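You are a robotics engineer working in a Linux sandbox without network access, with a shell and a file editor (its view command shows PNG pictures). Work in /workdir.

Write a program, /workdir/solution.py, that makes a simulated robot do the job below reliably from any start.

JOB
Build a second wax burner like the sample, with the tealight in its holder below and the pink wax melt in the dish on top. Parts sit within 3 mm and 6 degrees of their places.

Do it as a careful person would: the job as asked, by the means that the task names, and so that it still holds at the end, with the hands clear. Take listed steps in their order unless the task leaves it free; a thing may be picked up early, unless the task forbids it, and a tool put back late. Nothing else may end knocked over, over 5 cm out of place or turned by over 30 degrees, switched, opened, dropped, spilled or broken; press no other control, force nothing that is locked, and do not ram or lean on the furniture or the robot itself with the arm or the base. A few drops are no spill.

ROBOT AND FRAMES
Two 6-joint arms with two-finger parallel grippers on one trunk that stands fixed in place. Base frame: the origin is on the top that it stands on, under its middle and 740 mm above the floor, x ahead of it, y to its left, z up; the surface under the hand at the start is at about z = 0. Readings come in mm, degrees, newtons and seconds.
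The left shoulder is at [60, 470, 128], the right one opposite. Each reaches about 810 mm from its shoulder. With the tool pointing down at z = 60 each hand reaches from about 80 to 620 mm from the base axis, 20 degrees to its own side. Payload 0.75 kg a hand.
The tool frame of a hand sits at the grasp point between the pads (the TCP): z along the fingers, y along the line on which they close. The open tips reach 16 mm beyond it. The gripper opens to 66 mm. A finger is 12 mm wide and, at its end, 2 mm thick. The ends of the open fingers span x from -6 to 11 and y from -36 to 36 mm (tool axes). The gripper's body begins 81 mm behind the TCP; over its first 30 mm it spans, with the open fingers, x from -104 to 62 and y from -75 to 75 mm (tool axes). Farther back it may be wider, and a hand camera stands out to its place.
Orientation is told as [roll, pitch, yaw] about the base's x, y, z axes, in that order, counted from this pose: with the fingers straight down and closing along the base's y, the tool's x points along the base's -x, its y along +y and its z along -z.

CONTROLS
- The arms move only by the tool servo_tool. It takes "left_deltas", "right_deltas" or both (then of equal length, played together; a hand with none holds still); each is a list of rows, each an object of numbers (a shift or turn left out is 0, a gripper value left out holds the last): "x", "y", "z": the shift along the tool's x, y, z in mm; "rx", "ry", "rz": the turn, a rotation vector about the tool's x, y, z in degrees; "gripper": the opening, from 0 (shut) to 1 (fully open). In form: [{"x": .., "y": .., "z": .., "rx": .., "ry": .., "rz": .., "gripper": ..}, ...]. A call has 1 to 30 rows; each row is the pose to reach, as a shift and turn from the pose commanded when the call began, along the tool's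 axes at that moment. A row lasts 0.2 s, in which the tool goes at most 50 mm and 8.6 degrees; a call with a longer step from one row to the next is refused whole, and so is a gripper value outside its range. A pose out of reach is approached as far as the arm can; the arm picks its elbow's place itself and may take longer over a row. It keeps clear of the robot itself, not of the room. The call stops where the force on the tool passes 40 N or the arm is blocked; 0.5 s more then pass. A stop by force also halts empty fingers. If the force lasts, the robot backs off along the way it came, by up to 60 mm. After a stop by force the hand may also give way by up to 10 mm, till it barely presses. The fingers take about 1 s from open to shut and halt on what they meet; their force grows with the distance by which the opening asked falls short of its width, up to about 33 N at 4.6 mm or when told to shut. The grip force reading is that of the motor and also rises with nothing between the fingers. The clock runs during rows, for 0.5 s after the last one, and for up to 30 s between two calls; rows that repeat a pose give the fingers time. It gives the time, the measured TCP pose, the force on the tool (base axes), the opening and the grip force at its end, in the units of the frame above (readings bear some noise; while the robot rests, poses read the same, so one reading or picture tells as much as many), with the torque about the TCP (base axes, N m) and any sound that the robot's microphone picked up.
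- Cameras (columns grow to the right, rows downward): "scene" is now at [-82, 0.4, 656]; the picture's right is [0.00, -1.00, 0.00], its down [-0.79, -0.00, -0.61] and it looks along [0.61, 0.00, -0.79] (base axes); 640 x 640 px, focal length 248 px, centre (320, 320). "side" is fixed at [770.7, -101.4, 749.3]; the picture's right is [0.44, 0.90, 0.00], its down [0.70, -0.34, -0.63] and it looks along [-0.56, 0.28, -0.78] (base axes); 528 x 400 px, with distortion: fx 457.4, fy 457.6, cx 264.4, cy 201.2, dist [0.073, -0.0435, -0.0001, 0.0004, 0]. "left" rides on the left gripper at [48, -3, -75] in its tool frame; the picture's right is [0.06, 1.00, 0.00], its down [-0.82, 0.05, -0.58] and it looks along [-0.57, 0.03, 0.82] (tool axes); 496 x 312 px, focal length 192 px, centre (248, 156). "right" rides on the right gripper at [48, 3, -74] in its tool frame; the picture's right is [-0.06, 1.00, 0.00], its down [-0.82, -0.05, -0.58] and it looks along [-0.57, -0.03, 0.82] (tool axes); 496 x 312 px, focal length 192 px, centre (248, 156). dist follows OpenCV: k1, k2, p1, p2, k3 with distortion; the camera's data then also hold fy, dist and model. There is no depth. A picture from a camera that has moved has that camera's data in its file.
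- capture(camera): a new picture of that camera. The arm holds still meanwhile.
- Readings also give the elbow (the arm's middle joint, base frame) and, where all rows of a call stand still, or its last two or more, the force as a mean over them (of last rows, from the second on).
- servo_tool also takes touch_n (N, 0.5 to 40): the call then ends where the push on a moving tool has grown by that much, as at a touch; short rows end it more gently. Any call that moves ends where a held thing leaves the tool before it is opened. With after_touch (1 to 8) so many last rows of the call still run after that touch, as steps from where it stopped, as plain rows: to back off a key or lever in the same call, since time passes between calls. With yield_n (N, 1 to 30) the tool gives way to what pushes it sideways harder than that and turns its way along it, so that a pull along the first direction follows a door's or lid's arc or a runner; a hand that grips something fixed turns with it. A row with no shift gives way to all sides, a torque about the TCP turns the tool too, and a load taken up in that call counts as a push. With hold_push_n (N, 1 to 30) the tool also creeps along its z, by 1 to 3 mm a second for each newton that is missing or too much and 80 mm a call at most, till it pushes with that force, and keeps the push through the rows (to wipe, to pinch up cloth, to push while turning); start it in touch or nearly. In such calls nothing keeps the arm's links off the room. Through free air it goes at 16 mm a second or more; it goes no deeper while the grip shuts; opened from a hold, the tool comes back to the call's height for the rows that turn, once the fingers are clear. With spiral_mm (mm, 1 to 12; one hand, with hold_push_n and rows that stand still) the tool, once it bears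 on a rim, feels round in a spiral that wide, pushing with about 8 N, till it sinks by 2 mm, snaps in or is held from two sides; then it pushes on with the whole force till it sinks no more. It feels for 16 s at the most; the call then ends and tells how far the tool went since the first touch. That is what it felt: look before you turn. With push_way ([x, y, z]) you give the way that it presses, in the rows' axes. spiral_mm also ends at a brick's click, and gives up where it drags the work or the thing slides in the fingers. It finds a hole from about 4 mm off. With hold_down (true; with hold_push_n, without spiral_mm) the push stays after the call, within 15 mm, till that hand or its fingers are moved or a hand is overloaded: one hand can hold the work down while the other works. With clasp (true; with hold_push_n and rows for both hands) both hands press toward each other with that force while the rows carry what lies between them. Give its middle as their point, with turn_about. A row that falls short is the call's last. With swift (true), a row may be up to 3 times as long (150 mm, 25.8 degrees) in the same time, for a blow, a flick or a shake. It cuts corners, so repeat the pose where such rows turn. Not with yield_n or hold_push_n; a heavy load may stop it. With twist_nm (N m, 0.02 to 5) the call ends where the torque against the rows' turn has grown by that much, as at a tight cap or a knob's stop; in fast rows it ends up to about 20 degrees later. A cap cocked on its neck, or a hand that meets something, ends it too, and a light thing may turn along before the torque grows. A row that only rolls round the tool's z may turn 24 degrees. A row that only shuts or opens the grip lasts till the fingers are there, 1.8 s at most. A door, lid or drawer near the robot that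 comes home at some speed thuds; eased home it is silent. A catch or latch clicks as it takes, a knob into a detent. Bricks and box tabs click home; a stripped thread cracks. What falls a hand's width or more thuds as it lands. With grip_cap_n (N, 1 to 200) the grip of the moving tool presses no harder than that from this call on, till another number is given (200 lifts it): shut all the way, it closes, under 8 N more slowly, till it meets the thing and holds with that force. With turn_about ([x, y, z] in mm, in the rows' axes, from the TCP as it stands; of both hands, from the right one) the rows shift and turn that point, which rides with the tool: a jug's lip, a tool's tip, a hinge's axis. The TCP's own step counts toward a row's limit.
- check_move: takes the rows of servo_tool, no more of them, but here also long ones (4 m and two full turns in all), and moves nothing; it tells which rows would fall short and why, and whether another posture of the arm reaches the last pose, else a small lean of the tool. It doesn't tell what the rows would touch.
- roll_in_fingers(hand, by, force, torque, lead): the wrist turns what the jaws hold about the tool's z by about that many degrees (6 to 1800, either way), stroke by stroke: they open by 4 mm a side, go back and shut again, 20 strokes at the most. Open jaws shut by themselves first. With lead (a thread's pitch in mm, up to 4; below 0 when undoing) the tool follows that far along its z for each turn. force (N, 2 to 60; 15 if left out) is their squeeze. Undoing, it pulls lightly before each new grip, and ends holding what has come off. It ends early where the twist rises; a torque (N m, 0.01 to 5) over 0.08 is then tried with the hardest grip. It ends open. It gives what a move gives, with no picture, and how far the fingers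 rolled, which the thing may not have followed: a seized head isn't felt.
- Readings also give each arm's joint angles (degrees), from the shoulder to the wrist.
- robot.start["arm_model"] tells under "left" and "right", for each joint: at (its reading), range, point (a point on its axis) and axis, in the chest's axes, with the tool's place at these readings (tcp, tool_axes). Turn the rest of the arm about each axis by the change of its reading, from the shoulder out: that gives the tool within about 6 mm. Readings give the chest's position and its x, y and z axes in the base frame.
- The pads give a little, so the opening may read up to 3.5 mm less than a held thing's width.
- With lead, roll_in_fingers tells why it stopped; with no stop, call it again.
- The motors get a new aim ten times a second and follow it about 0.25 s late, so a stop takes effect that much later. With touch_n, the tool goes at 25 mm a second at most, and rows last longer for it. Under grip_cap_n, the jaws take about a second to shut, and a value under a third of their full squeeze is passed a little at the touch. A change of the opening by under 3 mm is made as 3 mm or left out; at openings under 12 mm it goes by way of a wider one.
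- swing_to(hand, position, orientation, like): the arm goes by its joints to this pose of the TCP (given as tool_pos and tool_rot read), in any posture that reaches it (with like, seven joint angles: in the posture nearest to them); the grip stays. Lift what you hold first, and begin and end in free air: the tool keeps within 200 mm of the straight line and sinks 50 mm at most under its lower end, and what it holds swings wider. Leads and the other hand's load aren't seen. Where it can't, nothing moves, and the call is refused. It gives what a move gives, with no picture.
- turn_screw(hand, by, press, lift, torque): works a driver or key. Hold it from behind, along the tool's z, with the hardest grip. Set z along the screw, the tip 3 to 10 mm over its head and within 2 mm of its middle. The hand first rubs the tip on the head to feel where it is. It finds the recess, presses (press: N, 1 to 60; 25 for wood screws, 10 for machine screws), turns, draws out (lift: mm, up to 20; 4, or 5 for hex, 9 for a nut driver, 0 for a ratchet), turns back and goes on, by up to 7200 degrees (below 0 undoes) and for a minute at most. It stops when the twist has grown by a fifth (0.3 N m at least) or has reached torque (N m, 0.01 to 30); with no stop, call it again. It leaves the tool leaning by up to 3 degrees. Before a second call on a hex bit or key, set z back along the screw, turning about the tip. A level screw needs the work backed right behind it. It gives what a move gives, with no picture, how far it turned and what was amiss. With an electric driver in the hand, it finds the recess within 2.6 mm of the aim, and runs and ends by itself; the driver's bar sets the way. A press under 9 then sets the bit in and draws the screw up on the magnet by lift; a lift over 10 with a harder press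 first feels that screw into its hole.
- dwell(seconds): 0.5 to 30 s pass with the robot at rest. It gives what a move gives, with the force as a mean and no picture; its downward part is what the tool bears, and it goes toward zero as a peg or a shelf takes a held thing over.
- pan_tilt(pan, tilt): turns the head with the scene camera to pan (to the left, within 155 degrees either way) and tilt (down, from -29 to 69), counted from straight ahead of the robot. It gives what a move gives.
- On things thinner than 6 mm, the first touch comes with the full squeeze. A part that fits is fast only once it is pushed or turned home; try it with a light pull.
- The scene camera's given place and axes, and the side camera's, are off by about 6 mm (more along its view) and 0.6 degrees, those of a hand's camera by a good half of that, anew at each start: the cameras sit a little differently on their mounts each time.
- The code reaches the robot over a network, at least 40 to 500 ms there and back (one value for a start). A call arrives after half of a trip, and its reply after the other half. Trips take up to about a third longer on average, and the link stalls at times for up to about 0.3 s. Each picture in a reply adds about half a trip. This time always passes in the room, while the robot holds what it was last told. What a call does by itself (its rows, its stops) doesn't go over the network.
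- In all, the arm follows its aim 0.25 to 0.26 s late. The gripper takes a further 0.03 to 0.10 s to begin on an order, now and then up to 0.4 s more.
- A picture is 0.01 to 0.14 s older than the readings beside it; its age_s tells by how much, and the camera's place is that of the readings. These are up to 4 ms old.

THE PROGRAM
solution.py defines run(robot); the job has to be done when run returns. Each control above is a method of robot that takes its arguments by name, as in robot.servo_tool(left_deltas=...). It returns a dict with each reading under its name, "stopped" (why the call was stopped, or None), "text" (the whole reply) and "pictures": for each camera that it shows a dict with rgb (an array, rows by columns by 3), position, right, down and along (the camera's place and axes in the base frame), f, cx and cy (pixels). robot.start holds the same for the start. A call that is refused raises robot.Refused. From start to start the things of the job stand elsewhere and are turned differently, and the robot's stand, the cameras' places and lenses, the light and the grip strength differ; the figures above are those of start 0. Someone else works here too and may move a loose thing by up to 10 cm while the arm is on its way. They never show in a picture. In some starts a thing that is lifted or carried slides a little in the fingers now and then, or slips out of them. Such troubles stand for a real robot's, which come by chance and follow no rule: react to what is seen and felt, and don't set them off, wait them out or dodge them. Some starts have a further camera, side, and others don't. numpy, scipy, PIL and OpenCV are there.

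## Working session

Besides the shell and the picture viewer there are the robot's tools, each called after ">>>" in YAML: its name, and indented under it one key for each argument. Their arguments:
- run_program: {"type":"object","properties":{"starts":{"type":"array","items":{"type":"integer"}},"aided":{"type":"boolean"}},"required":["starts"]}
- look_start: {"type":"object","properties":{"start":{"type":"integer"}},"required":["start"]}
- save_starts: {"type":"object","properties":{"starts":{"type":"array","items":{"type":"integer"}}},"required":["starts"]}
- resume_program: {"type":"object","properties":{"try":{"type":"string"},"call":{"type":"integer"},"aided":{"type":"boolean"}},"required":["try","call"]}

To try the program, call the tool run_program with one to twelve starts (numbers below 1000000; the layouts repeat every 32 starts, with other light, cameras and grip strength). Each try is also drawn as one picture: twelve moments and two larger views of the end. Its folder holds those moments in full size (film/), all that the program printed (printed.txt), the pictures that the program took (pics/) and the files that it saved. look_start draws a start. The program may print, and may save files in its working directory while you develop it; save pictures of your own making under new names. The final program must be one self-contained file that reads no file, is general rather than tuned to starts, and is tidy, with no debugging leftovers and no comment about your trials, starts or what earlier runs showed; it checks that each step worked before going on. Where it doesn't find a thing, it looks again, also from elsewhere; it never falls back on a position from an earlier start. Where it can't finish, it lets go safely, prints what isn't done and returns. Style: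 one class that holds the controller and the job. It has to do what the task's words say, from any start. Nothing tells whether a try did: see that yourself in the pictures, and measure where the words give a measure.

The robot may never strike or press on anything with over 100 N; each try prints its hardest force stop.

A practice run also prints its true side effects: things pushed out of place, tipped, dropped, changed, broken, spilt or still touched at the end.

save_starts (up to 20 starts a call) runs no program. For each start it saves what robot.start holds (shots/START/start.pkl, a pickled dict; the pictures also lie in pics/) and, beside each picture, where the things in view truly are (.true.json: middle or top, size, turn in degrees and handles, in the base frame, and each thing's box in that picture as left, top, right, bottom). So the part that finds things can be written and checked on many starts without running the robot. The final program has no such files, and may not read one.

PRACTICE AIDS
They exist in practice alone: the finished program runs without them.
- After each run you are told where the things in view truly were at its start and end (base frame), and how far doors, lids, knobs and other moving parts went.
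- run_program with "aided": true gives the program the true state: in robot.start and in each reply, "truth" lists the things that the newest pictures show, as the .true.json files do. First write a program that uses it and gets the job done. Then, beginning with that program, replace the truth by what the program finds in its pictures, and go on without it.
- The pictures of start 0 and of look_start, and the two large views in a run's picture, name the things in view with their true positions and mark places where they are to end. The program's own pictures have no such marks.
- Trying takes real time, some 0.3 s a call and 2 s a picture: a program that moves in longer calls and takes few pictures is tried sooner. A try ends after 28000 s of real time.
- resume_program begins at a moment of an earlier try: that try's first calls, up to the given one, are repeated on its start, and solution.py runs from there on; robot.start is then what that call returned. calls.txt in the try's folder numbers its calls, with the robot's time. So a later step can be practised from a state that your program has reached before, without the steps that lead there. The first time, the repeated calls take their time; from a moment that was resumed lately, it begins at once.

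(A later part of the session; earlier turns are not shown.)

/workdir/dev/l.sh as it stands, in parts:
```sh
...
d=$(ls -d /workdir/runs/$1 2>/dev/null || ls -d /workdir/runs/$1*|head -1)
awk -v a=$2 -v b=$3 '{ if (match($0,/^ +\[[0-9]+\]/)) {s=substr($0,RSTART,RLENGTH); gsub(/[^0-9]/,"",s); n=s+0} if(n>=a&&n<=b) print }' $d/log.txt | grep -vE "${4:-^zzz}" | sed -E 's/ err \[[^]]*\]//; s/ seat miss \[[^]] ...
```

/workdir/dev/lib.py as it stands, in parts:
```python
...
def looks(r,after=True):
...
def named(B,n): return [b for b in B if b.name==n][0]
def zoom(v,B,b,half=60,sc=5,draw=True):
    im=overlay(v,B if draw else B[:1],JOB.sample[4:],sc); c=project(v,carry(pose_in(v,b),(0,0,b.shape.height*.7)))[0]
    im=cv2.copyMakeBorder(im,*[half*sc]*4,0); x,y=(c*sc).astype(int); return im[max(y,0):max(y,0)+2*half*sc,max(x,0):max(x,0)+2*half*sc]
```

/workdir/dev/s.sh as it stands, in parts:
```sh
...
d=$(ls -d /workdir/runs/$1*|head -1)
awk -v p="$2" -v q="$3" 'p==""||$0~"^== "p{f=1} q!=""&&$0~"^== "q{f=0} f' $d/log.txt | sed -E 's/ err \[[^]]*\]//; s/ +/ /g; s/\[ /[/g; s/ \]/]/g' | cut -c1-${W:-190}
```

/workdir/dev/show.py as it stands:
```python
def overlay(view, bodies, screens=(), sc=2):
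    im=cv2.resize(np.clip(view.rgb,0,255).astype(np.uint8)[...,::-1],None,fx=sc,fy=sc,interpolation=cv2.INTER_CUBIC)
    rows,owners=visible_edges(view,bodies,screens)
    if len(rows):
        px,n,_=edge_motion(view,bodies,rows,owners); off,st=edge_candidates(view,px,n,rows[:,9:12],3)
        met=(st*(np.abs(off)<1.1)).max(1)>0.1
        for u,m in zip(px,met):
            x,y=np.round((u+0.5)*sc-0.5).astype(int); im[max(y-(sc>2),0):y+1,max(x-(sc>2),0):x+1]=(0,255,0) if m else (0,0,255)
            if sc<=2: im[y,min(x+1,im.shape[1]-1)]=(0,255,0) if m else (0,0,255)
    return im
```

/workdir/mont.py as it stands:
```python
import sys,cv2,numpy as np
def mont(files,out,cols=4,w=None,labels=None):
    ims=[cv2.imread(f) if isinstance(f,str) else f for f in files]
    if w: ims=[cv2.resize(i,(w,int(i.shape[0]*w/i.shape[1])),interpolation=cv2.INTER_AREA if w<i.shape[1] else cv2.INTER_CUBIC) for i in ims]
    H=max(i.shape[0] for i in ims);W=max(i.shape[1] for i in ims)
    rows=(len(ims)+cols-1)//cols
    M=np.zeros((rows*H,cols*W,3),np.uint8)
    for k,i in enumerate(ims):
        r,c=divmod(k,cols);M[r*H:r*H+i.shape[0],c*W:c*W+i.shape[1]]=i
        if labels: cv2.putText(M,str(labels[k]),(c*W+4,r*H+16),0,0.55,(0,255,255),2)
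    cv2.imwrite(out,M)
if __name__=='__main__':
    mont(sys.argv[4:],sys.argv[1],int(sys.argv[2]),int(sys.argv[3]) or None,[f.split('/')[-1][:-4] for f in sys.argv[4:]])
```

>>> run_program:
  starts: [15,16,17,18,19,20,21,22,23,24,25,27]
  aided: true

```text
start 15: the program ran to its end; ended at 517 s after 298 calls; force stops 0; side effects: none; picture: runs/016_start15/film.png
truly, at the start (base frame, mm): burner base middle [369.0, 185.0, 18.0], turned 86.0 degrees; brass leg middle [449.0, 292.0, 65.0], turned 86.0 degrees; brass leg middle [399.0, 295.0, 65.0], turned 86.0 degrees; brass leg middle [349.0, 298.0, 65.0], turned 86.0 degrees; tealight holder middle [475.0, -48.0, 18.0], turned 88.0 degrees; white tealight middle [468.0, -129.0, 18.0], turned -132.0 degrees; burner ring middle [363.0, 43.0, 23.0], turned 86.0 degrees; melt dish middle [247.0, 51.0, 13.0], turned 85.0 degrees; pink wax melt middle [346.0, -149.0, 9.0], turned -83.0 degrees; teal kit board middle [407.0, 182.0, 15.0], turned 86.0 degrees; sample burner middle [382.0, 412.0, 70.0], turned 86.0 degrees
truly, at the end (base frame, mm): burner base middle [369.0, 184.0, 18.0], turned 86.0 degrees; brass leg middle [393.0, 219.0, 67.0], turned 41.0 degrees; brass leg middle [388.0, 147.0, 67.0], turned 71.0 degrees; brass leg middle [328.0, 188.0, 67.0], turned 72.0 degrees; tealight holder middle [369.0, 185.0, 31.0], turned 118.0 degrees; white tealight middle [370.0, 186.0, 38.0], turned -148.0 degrees; burner ring middle [370.0, 184.0, 112.0], turned 86.0 degrees; melt dish middle [370.0, 184.0, 118.0], turned 85.0 degrees; pink wax melt middle [368.0, 186.0, 118.0], turned -40.0 degrees; sample burner middle [382.0, 412.0, 70.0], turned 86.0 degrees; purple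 t-shirt middle [334.0, -502.0, 33.0], its own corners (two of the hem, then the upper outer ends) [[361.0, -458.0, 35.0], [370.0, -481.0, 1.0], [328.0, -542.0, 1.0], [310.0, -385.0, 11.0]], the middle of its top edge [272.0, -495.0, 2.0], 18% lying open; teal kit board middle [407.0, 182.0, 15.0], turned 86.0 degrees; red tape gun middle [196.0, 729.0, 29.0], turned 100.0 degrees
[51]the tealight is not where it was | [298]The burner is built. calls 298 time 517.3 cpu 41

start 16: the program ran to its end; ended at 381 s after 234 calls; force stops 0; side effects: none; picture: runs/016_start16/film.png
truly, at the start (base frame, mm): burner base middle [358.0, 233.0, 18.0], turned 95.0 degrees; brass leg middle [420.0, 351.0, 65.0], turned 95.0 degrees; brass leg middle [370.0, 347.0, 65.0], turned 95.0 degrees; brass leg middle [320.0, 342.0, 65.0], turned 95.0 degrees; tealight holder middle [481.0, 361.0, 18.0], turned -146.0 degrees; white tealight middle [425.0, -124.0, 12.0], turned -137.0 degrees; burner ring middle [374.0, 92.0, 23.0], turned 95.0 degrees; melt dish middle [271.0, -123.0, 13.0], turned 167.0 degrees; pink wax melt middle [495.0, -14.0, 18.0], turned 13.0 degrees; purple t-shirt middle [335.0, -502.0, 33.0], its own corners (two of the hem, then the upper outer ends) [[361.0, -458.0, 35.0], [370.0, -481.0, 1.0], [328.0, -542.0, 1.0], [310.0, -385.0, 11.0]], the middle of its top edge [272.0, -495.0, 2.0], 18% lying open; sample burner middle [334.0, 460.0, 70.0], turned 95.0 degrees; teal kit board middle [396.0, 237.0, 15.0], turned 95.0 degrees
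truly, at the end (base frame, mm): burner base middle [358.0, 233.0, 18.0], turned 95.0 degrees; brass leg middle [376.0, 271.0, 67.0], turned 65.0 degrees; brass leg middle [383.0, 199.0, 67.0], turned 80.0 degrees; brass leg middle [317.0, 229.0, 67.0], turned 66.0 degrees; tealight holder middle [358.0, 232.0, 31.0], turned -147.0 degrees; white tealight middle [358.0, 233.0, 38.0], turned -91.0 degrees; burner ring middle [358.0, 233.0, 112.0], turned 95.0 degrees; melt dish middle [358.0, 233.0, 118.0], turned -178.0 degrees; pink wax melt middle [357.0, 232.0, 118.0], turned 90.0 degrees; sample burner middle [334.0, 460.0, 70.0], turned 95.0 degrees; purple t-shirt middle [335.0, -502.0, 33.0], its own corners (two of the hem, then the upper outer ends) [[361.0, -458.0, 35.0], [370.0, -481.0, 1.0], [328.0, -542.0, 1.0], [310.0, -385.0, 11.0]], the middle of its top edge [272.0, -495.0, 2.0], 18% lying open; teal kit board middle [396.0, 237.0, 15.0], turned 95.0 degrees; red tape gun middle [196.0, 729.0, 29.0], turned 100.0 degrees
[234]The burner is built. calls 234 time 381.3 cpu 34

start 17: the program ran to its end; ended at 489 s after 308 calls; force stops 0; side effects: none; picture: runs/016_start17/film.png
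truly, at the start (base frame, mm): burner base middle [375.0, 152.0, 18.0], turned 86.0 degrees; brass leg middle [455.0, 259.0, 65.0], turned 86.0 degrees; brass leg middle [405.0, 262.0, 65.0], turned 86.0 degrees; brass leg middle [355.0, 265.0, 65.0], turned 86.0 degrees; tealight holder middle [471.0, 87.0, 18.0], turned 86.0 degrees; white tealight middle [470.0, 5.0, 21.0], turned 86.0 degrees; burner ring middle [369.0, 10.0, 23.0], turned 86.0 degrees; melt dish middle [348.0, -152.0, 21.0], turned 53.0 degrees; pink wax melt middle [492.0, -70.0, 18.0], turned 150.0 degrees; sample burner middle [387.0, 379.0, 70.0], turned 86.0 degrees; teal kit board middle [413.0, 149.0, 15.0], turned 86.0 degrees
truly, at the end (base frame, mm): burner base middle [375.0, 151.0, 18.0], turned 86.0 degrees; brass leg middle [398.0, 186.0, 67.0], turned 56.0 degrees; brass leg middle [394.0, 114.0, 67.0], turned 71.0 degrees; brass leg middle [333.0, 154.0, 67.0], turned 72.0 degrees; tealight holder middle [375.0, 152.0, 31.0], turned 84.0 degrees; white tealight middle [375.0, 152.0, 38.0], turned 73.0 degrees; burner ring middle [375.0, 151.0, 112.0], turned -154.0 degrees; melt dish middle [375.0, 152.0, 118.0], turned 128.0 degrees; pink wax melt middle [374.0, 152.0, 118.0], turned -136.0 degrees; purple t-shirt middle [334.0, -502.0, 33.0], its own corners (two of the hem, then the upper outer ends) [[361.0, -458.0, 35.0], [370.0, -481.0, 1.0], [328.0, -542.0, 1.0], [310.0, -385.0, 11.0]], the middle of its top edge [272.0, -495.0, 2.0], 18% lying open; sample burner middle [387.0, 379.0, 70.0], turned 86.0 degrees; red tape gun middle [196.0, 729.0, 29.0], turned 100.0 degrees; teal kit board middle [413.0, 149.0, 15.0], turned 86.0 degrees
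[308]The burner is built. calls 308 time 489.0 cpu 40

start 18: the program ran to its end; ended at 454 s after 280 calls; force stops 0; side effects: none; picture: runs/016_start18/film.png
truly, at the start (base frame, mm): burner base middle [371.0, 190.0, 18.0], turned 93.0 degrees; brass leg middle [439.0, 306.0, 65.0], turned 93.0 degrees; brass leg middle [389.0, 303.0, 65.0], turned 93.0 degrees; brass leg middle [339.0, 300.0, 65.0], turned 93.0 degrees; tealight holder middle [373.0, -61.0, 18.0], turned -58.0 degrees; white tealight middle [250.0, -69.0, 12.0], turned 155.0 degrees; burner ring middle [382.0, 48.0, 23.0], turned 93.0 degrees; melt dish middle [490.0, -123.0, 18.0], turned 83.0 degrees; pink wax melt middle [255.0, 2.0, 9.0], turned 82.0 degrees; teal kit board middle [409.0, 192.0, 15.0], turned 93.0 degrees; sample burner middle [358.0, 418.0, 70.0], turned 93.0 degrees
truly, at the end (base frame, mm): burner base middle [372.0, 189.0, 18.0], turned 93.0 degrees; brass leg middle [392.0, 226.0, 67.0], turned 62.0 degrees; brass leg middle [395.0, 154.0, 67.0], turned 77.0 degrees; brass leg middle [330.0, 187.0, 67.0], turned 78.0 degrees; tealight holder middle [373.0, 189.0, 31.0], turned -43.0 degrees; white tealight middle [373.0, 188.0, 38.0], turned -173.0 degrees; burner ring middle [373.0, 189.0, 112.0], turned -147.0 degrees; melt dish middle [373.0, 188.0, 118.0], turned 158.0 degrees; pink wax melt middle [374.0, 189.0, 118.0], turned 112.0 degrees; sample burner middle [358.0, 417.0, 70.0], turned 93.0 degrees; purple t-shirt middle [334.0, -502.0, 33.0], its own corners (two of the hem, then the upper outer ends) [[361.0, -458.0, 35.0], [370.0, -481.0, 1.0], [328.0, -542.0, 1.0], [310.0, -385.0, 11.0]], the middle of its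 top edge [272.0, -495.0, 2.0], 18% lying open; teal kit board middle [410.0, 192.0, 15.0], turned 93.0 degrees; red tape gun middle [196.0, 729.0, 29.0], turned 100.0 degrees
[244]the melt is not where it was | [280]The burner is built. calls 280 time 453.7 cpu 39

start 19: the program ran to its end; ended at 340 s after 211 calls; force stops 0; side effects: none; picture: runs/016_start19/film.png
truly, at the start (base frame, mm): burner base middle [214.0, 110.0, 18.0], turned -91.0 degrees; brass leg middle [140.0, -2.0, 65.0], turned -91.0 degrees; brass leg middle [190.0, -2.0, 65.0], turned -91.0 degrees; brass leg middle [240.0, -3.0, 65.0], turned -91.0 degrees; tealight holder middle [36.0, -95.0, 9.0], turned -112.0 degrees; white tealight middle [79.0, 284.0, 21.0], turned -119.0 degrees; burner ring middle [212.0, 252.0, 23.0], turned -91.0 degrees; melt dish middle [259.0, 378.0, 22.0], turned -109.0 degrees; pink wax melt middle [184.0, 379.0, 18.0], turned 56.0 degrees; red tape gun middle [354.0, -479.0, 29.0], turned -80.0 degrees; brown shipping carton left top flap middle [220.0, -610.0, 9.0], turned to 0.0 degrees (shut 90.0, open 0.0); brown shipping carton front top flap middle [224.0, -645.0, 2.0], turned to 0.0 degrees (shut 90.0, open 0.0); brown shipping carton left wall middle [130.0, -610.0, 9.0], turned to 2.0 degrees (shut 90.0, open 0.0); carton leaflet middle [619.0, -730.0, 133.0], turned -90.0 degrees; tealight box middle [350.0, -820.0, 18.0], turned -87.0 degrees; sample burner middle [214.0, -118.0, 70.0], turned -91.0 degrees
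truly, at the end (base frame, mm): burner base middle [214.0, 109.0, 18.0], turned -91.0 degrees; brass leg middle [193.0, 73.0, 67.0], turned -77.0 degrees; brass leg middle [194.0, 146.0, 67.0], turned -105.0 degrees; brass leg middle [257.0, 108.0, 67.0], turned -61.0 degrees; tealight holder middle [214.0, 109.0, 31.0], turned -112.0 degrees; white tealight middle [213.0, 109.0, 38.0], turned -106.0 degrees; burner ring middle [215.0, 109.0, 112.0], turned -91.0 degrees; melt dish middle [215.0, 109.0, 118.0], turned -139.0 degrees; pink wax melt middle [214.0, 109.0, 118.0], turned 25.0 degrees; red tape gun middle [354.0, -479.0, 29.0], turned -80.0 degrees; brown shipping carton left top flap middle [220.0, -610.0, 9.0], turned to 0.0 degrees (shut 90.0, open 0.0); brown shipping carton front top flap middle [224.0, -645.0, 2.0], turned to 0.0 degrees (shut 90.0, open 0.0); brown shipping carton left wall middle [130.0, -610.0, 9.0], turned to 2.0 degrees (shut 90.0, open 0.0); purple t-shirt middle [215.0, 752.0, 33.0], its own corners (two of the hem, then the upper outer ends) [[189.0, 708.0, 35.0], [180.0, 731.0, 1.0], [222.0, 792.0, 1.0], [240.0, 635.0, 11.0]], the middle of its top edge [278.0, 745.0, 2.0], 18% lying open; brown shipping carton left bottom flap middle [40.0, -610.0, 9.0], turned to 0.0 degrees (shut 90.0, open 0.0); sample burner middle [214.0, -118.0, 70.0], turned -91.0 degrees
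truly, parts that move: brown shipping carton left top flap turns from 90 (shut) to 0 (open) degrees: 0 at the start, 0 to 0 on the way, 0 at the end; brown shipping carton front top flap turns from 90 (shut) to 0 (open) degrees: 0 at the start, 0 to 0 on the way, 0 at the end; brown shipping carton left wall turns from 90 (shut) to 0 (open) degrees: 2 at the start, 2 to 2 on the way, 2 at the end; brown shipping carton left bottom flap turns from 90 (shut) to 0 (open) degrees: 0 at the start, 0 to 0 on the way, 0 at the end
[211]The burner is built. calls 211 time 339.9 cpu 29

start 20: the program ran to its end; ended at 434 s after 273 calls; force stops 0; side effects: none; picture: runs/016_start20/film.png
truly, at the start (base frame, mm): burner base middle [343.0, 214.0, 18.0], turned 88.0 degrees; brass leg middle [419.0, 324.0, 65.0], turned 88.0 degrees; brass leg middle [369.0, 325.0, 65.0], turned 88.0 degrees; brass leg middle [319.0, 326.0, 65.0], turned 88.0 degrees; tealight holder middle [501.0, 322.0, 15.0], turned 30.0 degrees; white tealight middle [486.0, 11.0, 19.0], turned -67.0 degrees; burner ring middle [342.0, 72.0, 23.0], turned 88.0 degrees; melt dish middle [278.0, -45.0, 22.0], turned 66.0 degrees; pink wax melt middle [423.0, -62.0, 18.0], turned 54.0 degrees; purple t-shirt middle [335.0, -502.0, 33.0], its own corners (two of the hem, then the upper outer ends) [[361.0, -458.0, 35.0], [370.0, -481.0, 1.0], [328.0, -542.0, 1.0], [310.0, -385.0, 11.0]], the middle of its top edge [272.0, -495.0, 2.0], 18% lying open; sample burner middle [347.0, 442.0, 70.0], turned 88.0 degrees; teal kit board middle [381.0, 213.0, 15.0], turned 88.0 degrees
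truly, at the end (base frame, mm): burner base middle [343.0, 215.0, 18.0], turned 89.0 degrees; brass leg middle [365.0, 250.0, 67.0], turned 45.0 degrees; brass leg middle [363.0, 178.0, 67.0], turned 73.0 degrees; brass leg middle [301.0, 216.0, 67.0], turned 74.0 degrees; tealight holder middle [343.0, 215.0, 31.0], turned -3.0 degrees; white tealight middle [342.0, 216.0, 38.0], turned 76.0 degrees; burner ring middle [343.0, 214.0, 112.0], turned 89.0 degrees; melt dish middle [343.0, 214.0, 118.0], turned 132.0 degrees; pink wax melt middle [343.0, 213.0, 118.0], turned 118.0 degrees; sample burner middle [347.0, 442.0, 70.0], turned 88.0 degrees; purple t-shirt middle [335.0, -502.0, 33.0], its own corners (two of the hem, then the upper outer ends) [[361.0, -458.0, 35.0], [370.0, -481.0, 1.0], [328.0, -542.0, 1.0], [310.0, -385.0, 11.0]], the middle of its top edge [272.0, -495.0, 2.0], 18% lying open; teal kit board middle [381.0, 213.0, 15.0], turned 88.0 degrees; red tape gun middle [196.0, 729.0, 29.0], turned 100.0 degrees
[16]the holder lies otherwise than was thought | [142]the leg 3 slipped out of the fingers | [273]The burner is built. calls 273 time 433.9 cpu 43

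start 21: the program ran to its end; ended at 554 s after 279 calls; force stops 0; side effects: none; picture: runs/016_start21/film.png
truly, at the start (base frame, mm): burner base middle [352.0, 182.0, 18.0], turned 89.0 degrees; brass leg middle [426.0, 293.0, 65.0], turned 89.0 degrees; brass leg middle [376.0, 293.0, 65.0], turned 89.0 degrees; brass leg middle [326.0, 294.0, 65.0], turned 89.0 degrees; tealight holder middle [505.0, 14.0, 15.0], turned 71.0 degrees; white tealight middle [513.0, 305.0, 16.0], turned 43.0 degrees; burner ring middle [353.0, 40.0, 23.0], turned 89.0 degrees; melt dish middle [366.0, -129.0, 20.0], turned -2.0 degrees; pink wax melt middle [457.0, -148.0, 9.0], turned -148.0 degrees; sample burner middle [352.0, 410.0, 70.0], turned 89.0 degrees; teal kit board middle [390.0, 181.0, 15.0], turned 89.0 degrees
truly, at the end (base frame, mm): burner base middle [352.0, 182.0, 18.0], turned 89.0 degrees; brass leg middle [374.0, 217.0, 67.0], turned 58.0 degrees; brass leg middle [373.0, 145.0, 67.0], turned 74.0 degrees; brass leg middle [310.0, 182.0, 67.0], turned 76.0 degrees; tealight holder middle [352.0, 181.0, 31.0], turned 115.0 degrees; white tealight middle [352.0, 181.0, 38.0], turned -3.0 degrees; burner ring middle [353.0, 181.0, 112.0], turned 89.0 degrees; melt dish middle [353.0, 180.0, 118.0], turned 46.0 degrees; pink wax melt middle [352.0, 180.0, 118.0], turned -120.0 degrees; sample burner middle [352.0, 410.0, 70.0], turned 89.0 degrees; purple t-shirt middle [334.0, -502.0, 33.0], its own corners (two of the hem, then the upper outer ends) [[361.0, -458.0, 35.0], [370.0, -481.0, 1.0], [328.0, -542.0, 1.0], [310.0, -385.0, 11.0]], the middle of its top edge [272.0, -495.0, 2.0], 18% lying open; teal kit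 board middle [390.0, 181.0, 15.0], turned 89.0 degrees; red tape gun middle [196.0, 729.0, 29.0], turned 100.0 degrees
[168]the dish is not where it was | [279]The burner is built. calls 279 time 553.6 cpu 41

start 22: the program ran to its end; ended at 527 s after 298 calls; force stops 0; side effects: none; picture: runs/016_start22/film.png
truly, at the start (base frame, mm): burner base middle [363.0, 155.0, 18.0], turned 88.0 degrees; brass leg middle [440.0, 265.0, 65.0], turned 88.0 degrees; brass leg middle [390.0, 266.0, 65.0], turned 88.0 degrees; brass leg middle [340.0, 268.0, 65.0], turned 88.0 degrees; tealight holder middle [510.0, -126.0, 14.0], turned -8.0 degrees; white tealight middle [467.0, 59.0, 21.0], turned 8.0 degrees; burner ring middle [361.0, 13.0, 23.0], turned 88.0 degrees; melt dish middle [245.0, -146.0, 13.0], turned -138.0 degrees; pink wax melt middle [372.0, -120.0, 18.0], turned -112.0 degrees; teal kit board middle [401.0, 154.0, 15.0], turned 88.0 degrees; sample burner middle [369.0, 383.0, 70.0], turned 88.0 degrees; purple t-shirt middle [334.0, -502.0, 33.0], its own corners (two of the hem, then the upper outer ends) [[361.0, -458.0, 35.0], [370.0, -481.0, 1.0], [328.0, -542.0, 1.0], [310.0, -385.0, 11.0]], the middle of its top edge [272.0, -495.0, 2.0], 18% lying open
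truly, at the end (base frame, mm): burner base middle [364.0, 155.0, 18.0], turned 87.0 degrees; brass leg middle [386.0, 190.0, 67.0], turned 57.0 degrees; brass leg middle [383.0, 118.0, 67.0], turned 72.0 degrees; brass leg middle [322.0, 157.0, 67.0], turned 73.0 degrees; tealight holder middle [363.0, 155.0, 31.0], turned 66.0 degrees; white tealight middle [363.0, 155.0, 38.0], turned 11.0 degrees; burner ring middle [364.0, 155.0, 112.0], turned -153.0 degrees; melt dish middle [364.0, 155.0, 118.0], turned -108.0 degrees; pink wax melt middle [361.0, 158.0, 118.0], turned -36.0 degrees; purple t-shirt middle [334.0, -502.0, 33.0], its own corners (two of the hem, then the upper outer ends) [[361.0, -458.0, 35.0], [370.0, -481.0, 1.0], [328.0, -542.0, 1.0], [310.0, -385.0, 11.0]], the middle of its top edge [272.0, -495.0, 2.0], 18% lying open; sample burner middle [369.0, 383.0, 70.0], turned 88.0 degrees; red tape gun middle [196.0, 729.0, 29.0], turned 100.0 degrees; teal kit board middle [401.0, 154.0, 15.0], turned 88.0 degrees
[16]the holder lies otherwise than was thought | [40]the right arm does not reach | [298]The burner is built. calls 298 time 526.8 cpu 35

start 23: the program ran to its end; ended at 450 s after 270 calls; force stops 0; side effects: none; picture: runs/016_start23/film.png
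truly, at the start (base frame, mm): burner base middle [362.0, 202.0, 18.0], turned 86.0 degrees; brass leg middle [442.0, 309.0, 65.0], turned 86.0 degrees; brass leg middle [392.0, 312.0, 65.0], turned 86.0 degrees; brass leg middle [342.0, 315.0, 65.0], turned 86.0 degrees; tealight holder middle [463.0, -149.0, 9.0], turned -105.0 degrees; white tealight middle [503.0, 371.0, 21.0], turned -122.0 degrees; burner ring middle [356.0, 60.0, 23.0], turned 86.0 degrees; melt dish middle [298.0, -108.0, 19.0], turned 104.0 degrees; pink wax melt middle [376.0, -147.0, 9.0], turned 88.0 degrees; sample burner middle [375.0, 429.0, 70.0], turned 86.0 degrees; teal kit board middle [400.0, 199.0, 15.0], turned 86.0 degrees
truly, at the end (base frame, mm): burner base middle [362.0, 201.0, 18.0], turned 87.0 degrees; brass leg middle [386.0, 237.0, 67.0], turned 101.0 degrees; brass leg middle [381.0, 164.0, 67.0], turned 71.0 degrees; brass leg middle [320.0, 204.0, 67.0], turned 57.0 degrees; tealight holder middle [362.0, 202.0, 31.0], turned -45.0 degrees; white tealight middle [362.0, 202.0, 38.0], turned -155.0 degrees; burner ring middle [362.0, 201.0, 112.0], turned 87.0 degrees; melt dish middle [362.0, 201.0, 118.0], turned 163.0 degrees; pink wax melt middle [362.0, 201.0, 118.0], turned 178.0 degrees; sample burner middle [375.0, 429.0, 70.0], turned 86.0 degrees; purple t-shirt middle [334.0, -502.0, 33.0], its own corners (two of the hem, then the upper outer ends) [[361.0, -458.0, 35.0], [370.0, -481.0, 1.0], [328.0, -542.0, 1.0], [310.0, -385.0, 11.0]], the middle of its top edge [272.0, -495.0, 2.0], 18% lying open; teal kit board middle [400.0, 199.0, 15.0], turned 86.0 degrees; red tape gun middle [196.0, 729.0, 29.0], turned 100.0 degrees
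[32]the right arm does not reach | [190]the dish is not where it was | [270]The burner is built. calls 270 time 449.7 cpu 35

start 24: the program ran to its end; ended at 471 s after 291 calls; force stops 0; side effects: none; picture: runs/016_start24/film.png
truly, at the start (base frame, mm): burner base middle [378.0, 163.0, 18.0], turned 88.0 degrees; brass leg middle [455.0, 272.0, 65.0], turned 88.0 degrees; brass leg middle [405.0, 274.0, 65.0], turned 88.0 degrees; brass leg middle [355.0, 276.0, 65.0], turned 88.0 degrees; tealight holder middle [253.0, 274.0, 9.0], turned -35.0 degrees; white tealight middle [499.0, -42.0, 21.0], turned 30.0 degrees; burner ring middle [376.0, 21.0, 23.0], turned 88.0 degrees; melt dish middle [492.0, -150.0, 20.0], turned -109.0 degrees; pink wax melt middle [388.0, -85.0, 18.0], turned 167.0 degrees; sample burner middle [384.0, 391.0, 70.0], turned 88.0 degrees; teal kit board middle [416.0, 162.0, 15.0], turned 88.0 degrees
truly, at the end (base frame, mm): burner base middle [378.0, 162.0, 18.0], turned 88.0 degrees; brass leg middle [401.0, 198.0, 67.0], turned 58.0 degrees; brass leg middle [398.0, 125.0, 67.0], turned 67.0 degrees; brass leg middle [337.0, 164.0, 67.0], turned 73.0 degrees; tealight holder middle [379.0, 162.0, 31.0], turned -34.0 degrees; white tealight middle [378.0, 162.0, 38.0], turned 59.0 degrees; burner ring middle [379.0, 162.0, 112.0], turned -152.0 degrees; melt dish middle [380.0, 162.0, 118.0], turned -32.0 degrees; pink wax melt middle [380.0, 165.0, 118.0], turned 178.0 degrees; sample burner middle [384.0, 391.0, 70.0], turned 88.0 degrees; purple t-shirt middle [334.0, -502.0, 33.0], its own corners (two of the hem, then the upper outer ends) [[361.0, -458.0, 35.0], [370.0, -481.0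, 1.0], [328.0, -542.0, 1.0], [310.0, -385.0, 11.0]], the middle of its top edge [272.0, -495.0, 2.0], 18% lying open; red tape gun middle [196.0, 729.0, 29.0], turned 100.0 degrees; teal kit board middle [416.0, 162.0, 15.0], turned 88.0 degrees
[208]the dish slipped out of the fingers | [291]The burner is built. calls 291 time 471.3 cpu 35

start 25: the program ran to its end; ended at 494 s after 244 calls; force stops 0; side effects: none; picture: runs/016_start25/film.png
truly, at the start (base frame, mm): burner base middle [373.0, 212.0, 18.0], turned 82.0 degrees; brass leg middle [462.0, 313.0, 65.0], turned 82.0 degrees; brass leg middle [412.0, 320.0, 65.0], turned 82.0 degrees; brass leg middle [363.0, 327.0, 65.0], turned 82.0 degrees; tealight holder middle [518.0, 317.0, 18.0], turned 2.0 degrees; white tealight middle [502.0, 37.0, 18.0], turned 164.0 degrees; burner ring middle [356.0, 72.0, 23.0], turned 82.0 degrees; melt dish middle [286.0, -72.0, 22.0], turned 153.0 degrees; pink wax melt middle [480.0, -27.0, 18.0], turned -7.0 degrees; purple t-shirt middle [335.0, -502.0, 33.0], its own corners (two of the hem, then the upper outer ends) [[361.0, -458.0, 35.0], [370.0, -481.0, 1.0], [328.0, -542.0, 1.0], [310.0, -385.0, 11.0]], the middle of its top edge [272.0, -495.0, 2.0], 18% lying open; sample burner middle [404.0, 438.0, 70.0], turned 82.0 degrees; teal kit board middle [411.0, 207.0, 15.0], turned 82.0 degrees
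truly, at the end (base frame, mm): burner base middle [374.0, 213.0, 18.0], turned 82.0 degrees; brass leg middle [400.0, 246.0, 67.0], turned 96.0 degrees; brass leg middle [390.0, 174.0, 67.0], turned 66.0 degrees; brass leg middle [333.0, 219.0, 67.0], turned 67.0 degrees; tealight holder middle [374.0, 213.0, 31.0], turned 0.0 degrees; white tealight middle [373.0, 213.0, 38.0], turned -65.0 degrees; burner ring middle [375.0, 212.0, 112.0], turned 82.0 degrees; melt dish middle [374.0, 212.0, 118.0], turned 153.0 degrees; pink wax melt middle [373.0, 213.0, 118.0], turned 83.0 degrees; sample burner middle [404.0, 438.0, 70.0], turned 82.0 degrees; purple t-shirt middle [335.0, -502.0, 33.0], its own corners (two of the hem, then the upper outer ends) [[361.0, -458.0, 35.0], [370.0, -481.0, 1.0], [328.0, -542.0, 1.0], [310.0, -385.0, 11.0]], the middle of its top edge [272.0, -495.0, 2.0], 18% lying open; teal kit board middle [411.0, 207.0, 15.0], turned 82.0 degrees; red tape gun middle [196.0, 729.0, 29.0], turned 100.0 degrees
[244]The burner is built. calls 244 time 494.1 cpu 40

start 27: the program ran to its end; ended at 391 s after 242 calls; force stops 0; side effects: none; picture: runs/016_start27/film.png
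truly, at the start (base frame, mm): burner base middle [210.0, 9.0, 18.0], turned -92.0 degrees; brass leg middle [134.0, -101.0, 65.0], turned -92.0 degrees; brass leg middle [184.0, -103.0, 65.0], turned -92.0 degrees; brass leg middle [234.0, -104.0, 65.0], turned -92.0 degrees; tealight holder middle [112.0, 69.0, 18.0], turned -92.0 degrees; white tealight middle [92.0, -116.0, 21.0], turned 79.0 degrees; burner ring middle [211.0, 151.0, 23.0], turned -92.0 degrees; melt dish middle [227.0, 287.0, 22.0], turned 81.0 degrees; pink wax melt middle [91.0, 166.0, 18.0], turned 110.0 degrees; teal kit board middle [172.0, 10.0, 15.0], turned -92.0 degrees; sample burner middle [206.0, -219.0, 70.0], turned -92.0 degrees
truly, at the end (base frame, mm): burner base middle [211.0, 9.0, 18.0], turned -92.0 degrees; brass leg middle [189.0, -27.0, 67.0], turned -106.0 degrees; brass leg middle [191.0, 46.0, 67.0], turned -100.0 degrees; brass leg middle [252.0, 7.0, 67.0], turned -63.0 degrees; tealight holder middle [211.0, 9.0, 31.0], turned -61.0 degrees; white tealight middle [211.0, 8.0, 38.0], turned 108.0 degrees; burner ring middle [211.0, 8.0, 112.0], turned -92.0 degrees; melt dish middle [210.0, 7.0, 118.0], turned 81.0 degrees; pink wax melt middle [211.0, 8.0, 118.0], turned 126.0 degrees; red tape gun middle [354.0, -529.0, 29.0], turned -80.0 degrees; brown shipping carton left top flap middle [220.0, -660.0, 9.0], turned to 0.0 degrees (shut 90.0, open 0.0); sample burner middle [206.0, -219.0, 70.0], turned -92.0 degrees; brown shipping carton front top flap middle [224.0, -695.0, 2.0], turned to 0.0 degrees (shut 90.0, open 0.0); purple t-shirt middle [215.0, 702.0, 33.0], its own corners (two of the hem, then the upper outer ends) [[189.0, 658.0, 35.0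], [180.0, 681.0, 1.0], [222.0, 742.0, 1.0], [240.0, 585.0, 11.0]], the middle of its top edge [278.0, 695.0, 2.0], 18% lying open; brown shipping carton left wall middle [130.0, -660.0, 9.0], turned to 2.0 degrees (shut 90.0, open 0.0); brown shipping carton middle [130.0, -695.0, 2.0], turned -90.0 degrees
truly, parts that move: brown shipping carton front bottom flap turns from 90 (shut) to 0 (open) degrees: 0 at the start, 0 to 0 on the way, 0 at the end; brown shipping carton left top flap turns from 90 (shut) to 0 (open) degrees: 0 at the start, 0 to 0 on the way, 0 at the end; brown shipping carton front top flap turns from 90 (shut) to 0 (open) degrees: 0 at the start, 0 to 0 on the way, 0 at the end; brown shipping carton left wall turns from 90 (shut) to 0 (open) degrees: 2 at the start, 2 to 2 on the way, 2 at the end
[242]The burner is built. calls 242 time 391.1 cpu 31
```

```bash
cd /workdir; for s in 22 24; do echo "#### $s"; n=$(grep -n "== melt put" runs/016_start$s/log.txt | tail -1 | cut -d: -f1); tail -n +$n runs/016_start$s/log.txt | sed -E 's/ err \[[^]]*\]//; s/ yaw [-0-9.]+//g; s/ +/ /g; s/\[ /[/g' | cut -c1-250; done
```

```text
#### 22
== melt put 284 498.6
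 [285] pass_over<travel n=20 miss [-3.1 0.6 3. 0.4 0.9 -0.4] F [0.1 -0.9 0.7] w 37.4
 [286] look left check_load tool [-8.2 32.3 178.6] w 37.4 corr [0.3 0.1 -0.4 -0.4 0.3 0.1] hits 484/496 leg 1:1.00/16 leg 3:1.00/16 ring:1.00/108 dish:0.97/63 melt:0.77/44
 melt held [-2.3 -0.2 -30.6] ax(-12.8,-0.5) at [-2.8 38.7 149.1] ax(1.6,0.3) seat miss [-3.9 0.4 40.1 -0.3 1.6 -0. ] TRUE-est [0.3 -0.8 2.9] tilt 12 base [-1.6 -1.1 -0. ]
 [287] line<settle n=3 miss [1.2 0.1 0.9 -0.1 -0. 0. ] F [-2.8 3. -2.3] w 37.4
 [288] line<settle n=2 miss [-1.1 -0.3 -0.2 -0.1 0.3 0.1] F [2. -2.4 1.5] w 37.4
 [289] line<settle n=2 miss [-1. -0.3 -0.2 -0.1 0.3 0.1] F [2.2 -1.2 0.4] w 37.4
 [290] look left check_load tool [-5.6 32.1 164.1] w 37.4 corr [0.5 0.6 -0.1 0. -0.1 -0.1] hits 487/502 leg 1:1.00/16 leg 2:0.94/16 leg 3:1.00/16 ring:1.00/116 dish:1.00/61 melt:0.71/45
 melt held [-2.3 -0. -30.1] ax(-12.8,-0.4) at [0.6 38.3 135.2] ax(0.2,0.0) seat miss [-0.8 -0.1 26.2 -0. 0.2 -0. ] TRUE-est [-1. -0.3 2.8] tilt 13 base [-1.9 -1.3 -0. ]
 [291] line<put n=8 miss [0.1 0.8 -1.3 0.1 0.1 -0. ] F [0.3 -0.6 1.6] w 37.4
 [292] look left check_load tool [-4.7 32.6 142.7] w 37.4 corr [0.1 -0.4 -0.1 -0.1 -0. 0. ] hits 489/505 leg 1:0.94/16 leg 2:0.94/16 leg 3:0.94/16 ring:1.00/114 dish:1.00/89 melt:0.76/45
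 melt held [-2.1 -0. -30.8] ax(-12.3,-0.5) at [1.5 38.9 113.1] ax(-0.3,-0.3) seat miss [0.1 0.5 4.1 0.3 -0.3 0. ] TRUE-est [-0.8 0.2 2.9] tilt 14 base [-2.1 -1.2 -0. ]
 [293] grip 42 -> 42.2 force 0.1
 [294] line<release n=4 miss [-0.5 -0.5 1.3 -0.2 -0. 0. ] F [-0.7 -0.1 -1. ] w 42.5
 [295] line<withdraw n=4 miss [0.1 -0.3 -0.9 -0. -0. 0.2] F [-0.7 0.3 -0.8] w 42.5
 [296] grip 66 -> 65.5 force 0.1
 [297] look left judge tool [-9.9 28.1 180.3] w 65.5 corr [-0.2 0.4 0.4 0.1 0. 0.1] hits 647/649 leg 1:1.00/16 leg 2:1.00/16 leg 3:1.00/16 ring:0.99/129 dish:0.99/120 melt:1.00/60
 melt at [3.1 40.3 108.8] ax(0.7,0.9) seat miss [2.1 2.3 -0.2 -0.9 0.7 -0. ] TRUE-est [-0.6 -0.3 0.2] tilt 0 base [-1.7 -1. -0. ]
 search melt True [3.2 40.6 109. ] ax(0.0,0.0) 1.00/60 TRUE [2.6 40.1 118. ] tilt 0
 judged melt built
 [298] pass_over<park n=19 miss [1.3 1.9 0.4 -0.7 0.6 -0.4] F [1.5 0.7 1.8] w 65.5
The burner is built.
calls 298 time 526.8 cpu 35
#### 24
== melt put 275 442.3
 [276] pass_over<travel n=20 miss [-2.7 2.8 2.3 0.2 0.7 -0.5] F [1.3 -1.1 0.6] w 38.1
 [277] look left check_load tool [-8.8 38. 178.3] w 38.1 corr [0.3 -0.3 -0.2 -0.1 0.1 -0.1] hits 454/466 leg 2:1.00/16 leg 3:1.00/16 ring:1.00/103 dish:1.00/50 melt:0.76/46
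 melt held [3.6 -0.1 -30.3] ax(-21.3,0.0) at [-1.6 37.6 148.6] ax(0.8,-0.2) seat miss [-1.7 1.1 39.6 0.2 0.8 0. ] TRUE-est [0.2 -0.6 3.4] tilt 20 base [-2. 0.7 -0. ]
 [278] line<settle n=3 miss [0.6 0.8 1.3 -0.1 0. -0. ] F [-1.6 1.4 -1.3] w 38.1
 [279] line<settle n=2 miss [0.2 0.3 1.5 -0.1 0. -0. ] F [-0.5 1.9 -1. ] w 38.1
 [280] look left check_load tool [-7.2 37.6 165.7] w 38.1 corr [0.2 0.3 -0.3 -0.1 0.1 0.1] hits 465/472 leg 2:1.00/16 leg 3:0.94/16 ring:0.99/104 dish:1.00/70 melt:0.89/46
 melt held [3.7 -0.2 -31.1] ax(-21.1,0.2) at [0.5 37.1 135.4] ax(-0.1,0.1) seat miss [0.6 0.4 26.4 -0.1 -0.1 0. ] TRUE-est [0.2 -1. 4.6] tilt 21 base [-1.9 0.5 -0. ]
 [281] line<put n=9 miss [-1.2 -0.6 1. -0.2 0.3 -0.2] F [1. 0.6 1.6] w 38.1
 [282] look left check_load tool [-8.8 36.8 144.4] w 38.1 corr [0.1 0.2 -0.1 -0.1 0.1 -0. ] hits 413/427 leg 2:1.00/16 leg 3:0.94/16 ring:1.00/105 dish:0.99/86 melt:0.76/46
 melt held [3.6 -0.1 -30.1] ax(-21.1,0.1) at [-1.6 36. 115. ] ax(0.4,0.5) seat miss [-1.6 -0.9 6. -0.5 0.4 -0. ] TRUE-est [0.3 -1.1 4. ] tilt 21 base [-2.1 0.3 -0. ]
 [283] line<settle n=2 miss [0.3 1.1 0.8 0.1 -0.2 0. ] F [-0.7 1.5 -0.2] w 38.1
 [284] line<settle n=2 miss [-0.1 0.2 0. 0. -0.1 0. ] F [-0.3 0.9 -0.2] w 38.1
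 [285] look left check_load tool [-7.5 37.8 142.2] w 38.1 corr [0.1 0.2 -0.4 -0. 0. -0. ] hits 402/420 leg 2:1.00/16 leg 3:0.94/16 ring:1.00/102 dish:0.95/86 melt:0.76/46
 melt held [3.6 -0. -30.1] ax(-21.1,0.0) at [-0. 37.2 112.8] ax(-0.0,0.0) seat miss [-0.2 0. 3.8 -0. -0. 0. ] TRUE-est [-0.2 -1.2 4.2] tilt 21 base [-2.2 0.1 -0. ]
 [286] grip 43 -> 41.9 force 0.0
 [287] line<release n=4 miss [-0.3 -0.5 0.6 -0.1 -0.1 0.3] F [-0.1 1.1 -1.3] w 42.9
 [288] line<withdraw n=4 miss [-0.3 -0.7 2.3 -0.3 0. 0. ] F [-1.2 1.8 -1.4] w 42.9
 [289] grip 66 -> 65.9 force 0.1
 [290] look left judge tool [-19.3 37.9 181.3] w 65.9 corr [-0.2 -0. 0.6 0.1 -0.1 0.1] hits 674/675 leg 1:1.00/16 leg 2:1.00/16 leg 3:1.00/16 ring:0.99/129 dish:1.00/120 melt:1.00/60
 melt at [3.1 36.8 109.1] ax(1.1,-0.1) seat miss [3.4 0.1 0.1 0.1 1.1 -0. ] TRUE-est [-1.5 -0.7 -0.1] tilt 0 base [-1.8 0.5 -0. ]
 search melt True [3.3 36.7 109. ] ax(-0.0,0.0) 1.00/60 TRUE [1.7 36.1 118. ] tilt 0
 judged melt built
 [291] pass_over<park n=22 miss [-2.9 2.4 3.9 -1.4 1. -0.2] F [-0.2 0.1 -0.5] w 65.9
The burner is built.
calls 291 time 471.3 cpu 35
```

```bash
cd /workdir; for s in 22 24; do echo "#### $s"; n=$(grep -n "== melt pick" runs/016_start$s/log.txt | tail -1 | cut -d: -f1); tail -n +$((n-1)) runs/016_start$s/log.txt | head -24| grep -v "line<" | sed -E 's/ err \[[^]]*\]//; s/ seat miss \[[^]]*\]//; s/ yaw [-0-9.]+//g; s/ +/ /g; s/\[ /[/g' | cut -c1-250; done; grep -h "melt held" runs/016*/log.txt | sed -E 's/ seat miss \[[^]]*\]//; s/ yaw [-0-9.]+//g; s/ +/ /g; s/\[ /[/g; s/ at .*TRUE/ TRUE/; s/base.*//' | awk 'NR%3==0' | head -50
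```

```text
#### 22
 plan melt left cost 1 q [79.7 26.7 91.2 3.6 60.6 6.5] lean 0 spot None 0.0s
== melt pick 268 464.0
 [270] pass_over<park n=34 miss [1.2 3.5 1.7 -0.6 -1.7 -0. ] F [-1.6 0.4 -0.5] w 65.8
 [272] pass_over<travel n=30 miss [1.8 2.1 -6.3 -1.4 -1.3 -0.6] F [-0.4 1.8 -0.6] w 58.1
 [273] look left pick tool [-140.6 260. 61.6] w 58.1 corr [0.1 -0. 0.9 -0.1 -0.1 0.1] hits 79/79 melt:1.00/60
 melt at [-138.9 258.3 -0. ] ax(0.0,0.0) TRUE-est [-0.2 -1. 0. ] tilt 0 base [-1.4 -1. -0. ]
 [276] look left pick tool [-142. 256.4 44.9] w 58.1 corr [0.3 -0. 0. 0.1 -0. 0. ] hits 68/73 melt:0.92/60
 melt at [-139. 258.4 -0. ] ax(-0.0,0.0) TRUE-est [-0.1 -1.1 0. ] tilt 0 base [-1.4 -1. -0. ]
 [280] look left pick tool [-140.9 256.7 26.9] w 58.1 corr [0.4 0.1 -0.2 0.1 -0.1 0. ] hits 61/67 melt:0.90/60
 melt at [-139.1 258.4 -0. ] ax(-0.0,0.0) TRUE-est [0.1 -1.1 0. ] tilt 0 base [-1.4 -1. -0. ]
 [282] grip 0 -> 37.4 force 4.0
 [284] look left check_load tool [-146.2 257. 73.6] w 37.4 corr [-0. -0.3 0.1 -0.1 0. -0. ] hits 46/65 melt:0.59/46
 melt held [-6.9 -0.1 -28. ] ax(-1.2,-0.2) at [-139.9 258.9 45.5] ax(1.9,0.8) TRUE-est [-1.5 -0.8 -0.5] tilt 0 base [-1.4 -1. -0. ]
== melt put 284 498.6
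 [285] pass_over<travel n=20 miss [-3.1 0.6 3. 0.4 0.9 -0.4] F [0.1 -0.9 0.7] w 37.4
 [286] look left check_load tool [-8.2 32.3 178.6] w 37.4 corr [0.3 0.1 -0.4 -0.4 0.3 0.1] hits 484/496 leg 1:1.00/16 leg 3:1.00/16 ring:1.00/108 dish:0.97/63 melt:0.77/44
 melt held [-2.3 -0.2 -30.6] ax(-12.8,-0.5) at [-2.8 38.7 149.1] ax(1.6,0.3) TRUE-est [0.3 -0.8 2.9] tilt 12 base [-1.6 -1.1 -0. ]
#### 24
 plan melt left cost 1 q [78.7 30. 86.1 1. 63.1 2.3] lean 0 spot None 0.1s
== melt pick 260 411.3
 [262] pass_over<park n=33 miss [-0.6 3. 0.3 -0.3 -1.9 0.4] F [-0.2 -0.2 1.6] w 65.9
 [264] pass_over<travel n=30 miss [1.4 -2.9 -12.9 -0.9 -2.1 -0.3] F [-1.5 1.5 -0.4] w 58.6
 [265] look left pick tool [-161.7 254.8 54.7] w 58.6 corr [-0.7 0.2 0.6 0.2 -0.2 0.1] hits 73/75 melt:0.97/60
 melt at [-158.5 258.2 -0. ] ax(0.0,0.0) TRUE-est [-0.6 -0.6 0. ] tilt 0 base [-3.4 2.3 -0. ]
 [268] look left pick tool [-161.9 256.3 45.6] w 58.6 corr [0.1 -0.2 0.1 0. -0. 0. ] hits 68/69 melt:0.98/60
 melt at [-158.4 258.3 -0. ] ax(0.0,0.0) TRUE-est [-0.6 -0.7 0. ] tilt 0 base [-3.4 2.3 -0. ]
 [272] look left pick tool [-160.5 257.6 27.4] w 58.6 corr [0.1 0.2 0.1 0. -0. 0. ] hits 53/63 melt:0.83/60
 melt at [-158.4 258.1 -0. ] ax(0.0,0.0) TRUE-est [-0.6 -0.5 0. ] tilt 0 base [-3.4 2.3 -0. ]
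 [273] grip 0 -> 38.1 force 5.1
 [275] look left check_load tool [-160. 258. 68.2] w 38.1 corr [0. -0. -0.1 0. 0. -0. ] hits 56/79 melt:0.62/60
 melt held [-3.3 -0. -27. ] ax(-2.4,-0.2) at [-156.6 259. 41.2] ax(1.7,0.7) TRUE-est [-1.8 -1.5 -0.2] tilt 0 base [-3.4 2.3 -0. ]
== melt put 275 442.3
 [276] pass_over<travel n=20 miss [-2.7 2.8 2.3 0.2 0.7 -0.5] F [1.3 -1.1 0.6] w 38.1
 [277] look left check_load tool [-8.8 38. 178.3] w 38.1 corr [0.3 -0.3 -0.2 -0.1 0.1 -0.1] hits 454/466 leg 2:1.00/16 leg 3:1.00/16 ring:1.00/103 dish:1.00/50 melt:0.76/46
 melt held [3.6 -0.1 -30.3] ax(-21.3,0.0) at [-1.6 37.6 148.6] ax(0.8,-0.2) TRUE-est [0.2 -0.6 3.4] tilt 20 base [-2. 0.7 -0. ]
 melt held [-4.5 -0. -27.6] ax(-1.0,-0.0) TRUE-est [-0.3 -1.7 0.4] tilt 1 
 melt held [1.8 -0.2 -31.5] ax(-17.1,-0.1) TRUE-est [-0.4 -0.8 4. ] tilt 16 
 melt held [-10. -0.2 -27.7] ax(22.5,-0.0) TRUE-est [1.3 -1.6 0. ] tilt 1 
 melt held [-9.9 -0.2 -27.9] ax(22.8,-0.2) TRUE-est [-6.6 -2.3 -1.2] tilt 0 
 melt held [-3.9 0. -27.4] ax(0.5,-0.0) TRUE-est [-2.2 -0.4 0.5] tilt 1 
 melt held [-6.7 -0. -28.4] ax(12.2,0.3) TRUE-est [1.9 -0.4 0.5] tilt 0 
 melt held [-7.4 -0. -29. ] ax(9.9,0.1) TRUE-est [0.8 -1.1 -0.6] tilt 1 
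 melt held [-2.9 -0.1 -28.8] ax(-0.2,-0.4) TRUE-est [-0.7 -0.6 0.6] tilt 1 
 melt held [-4.5 0.1 -27.9] ax(-1.6,-0.4) TRUE-est [-0.6 -0.5 0.2] tilt 0 
 melt held [-4.3 -0. -28. ] ax(-0.1,0.1) TRUE-est [-1.2 -0.5 0.6] tilt 1 
 melt held [-4.6 -0.1 -27.3] ax(-0.2,0.1) TRUE-est [-1.3 -1.7 0.5] tilt 1 
 melt held [-4.1 0.1 -28.7] ax(0.2,0.0) TRUE-est [0.3 -0.8 0.1] tilt 1 
 melt held [-3.9 0.3 -29.8] ax(0.5,-0.0) TRUE-est [-2.8 -2.4 0.7] tilt 0 
 melt held [-4.3 0.1 -28.5] ax(0.6,-0.4) TRUE-est [-1.6 -0.7 1.2] tilt 1 
 melt held [-4.7 -0.1 -27.2] ax(0.3,0.3) TRUE-est [1.7 -0.5 0.1] tilt 0 
 melt held [-0.4 0.1 -32.5] ax(-12.2,-0.2) TRUE-est [-2.3 -0.7 5.2] tilt 12 
 melt held [-1.7 -0. -27.6] ax(-0.5,0.1) TRUE-est [-0.7 -0.7 0. ] tilt 2 
 melt held [-5.3 -0. -28.3] ax(-2.5,0.1) TRUE-est [0.4 -0.9 -0.5] tilt 0 
 melt held [-4.9 0. -30.6] ax(1.1,-0.1) TRUE-est [1.3 -2. 1.3] tilt 0 
 melt held [-2.3 -0. -30.1] ax(-12.8,-0.4) TRUE-est [-1. -0.3 2.8] tilt 13 
 melt held [-4.3 -0.1 -27.2] ax(1.0,0.5) TRUE-est [0.8 -0.6 1.4] tilt 1 
 melt held [-2.8 -0.1 -27.4] ax(-1.7,0.1) TRUE-est [-0.8 -1.1 0.3] tilt 0 
 melt held [-2.4 0. -27.2] ax(-0.5,0.3) TRUE-est [-0.8 -0.2 1.2] tilt 2 
 melt held [-3.3 0.1 -30.3] ax(0.8,0.1) TRUE-est [-0.6 -0.8 1.5] tilt 2 
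 melt held [-3.3 -0. -27. ] ax(-2.4,-0.2) TRUE-est [-1.8 -1.5 -0.2] tilt 0 
 melt held [3.6 -0.1 -30.1] ax(-21.1,0.1) TRUE-est [0.3 -1.1 4. ] tilt 21 
 melt held [-9.3 0.1 -26.7] ax(22.6,-0.6) TRUE-est [-0.2 1. -1.5] tilt 0 
 melt held [-4.6 -0.1 -27.5] ax(-1.2,-0.0) TRUE-est [-1.6 0.1 0.1] tilt 0 
 melt held [-3.7 -0. -26.9] ax(0.0,0.0) TRUE-est [-1.2 -0.7 0.3] tilt 1 
 melt held [-4.5 -0. -26.2] ax(0.1,0.1) TRUE-est [-0.3 -0.6 0.5] tilt 0 
```

```bash
cd /workdir/dev; cat z1.py; cat > z2.py <<'E'
from lib import *
ims=[];lab=[]
a=sys.argv[1:]; name=a[0]; half=int(a[1]); sc=int(a[2])
for spec in a[3:]:
    r,n=spec.split(':'); L=looks(r)
    for k in n.split(','):
        v,B=L[int(k)]
        for draw in (False,True):
            ims.append(zoom(v,B,named(B,name),half,sc,draw)); lab.append(f'{r[4:]} {k}')
mont(ims,'/workdir/pics/z.png',4,450,lab)
E
python3 z2.py melt 50 5 016_start22:284,286 016_start24:275,277 016_start23:257
```

```text
from lib import *
# z1.py part half scale run n n run n ...
a=sys.argv[1:]; name,half,sc=a[0],int(a[1]),int(a[2]); ims=[];lab=[]
for x in a[3:]:
    if '_' in x: L=looks(x); r=x; continue
    v,B=L[int(x)]; b=named(B,name.replace('_',' ')); ims.append(zoom(v,B,b,half,sc)); lab.append(r[4:]+' '+x)
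mont(ims,'/workdir/pics/z.png',min(len(ims),max(1,1700//(2*half*sc))),None,lab)
```

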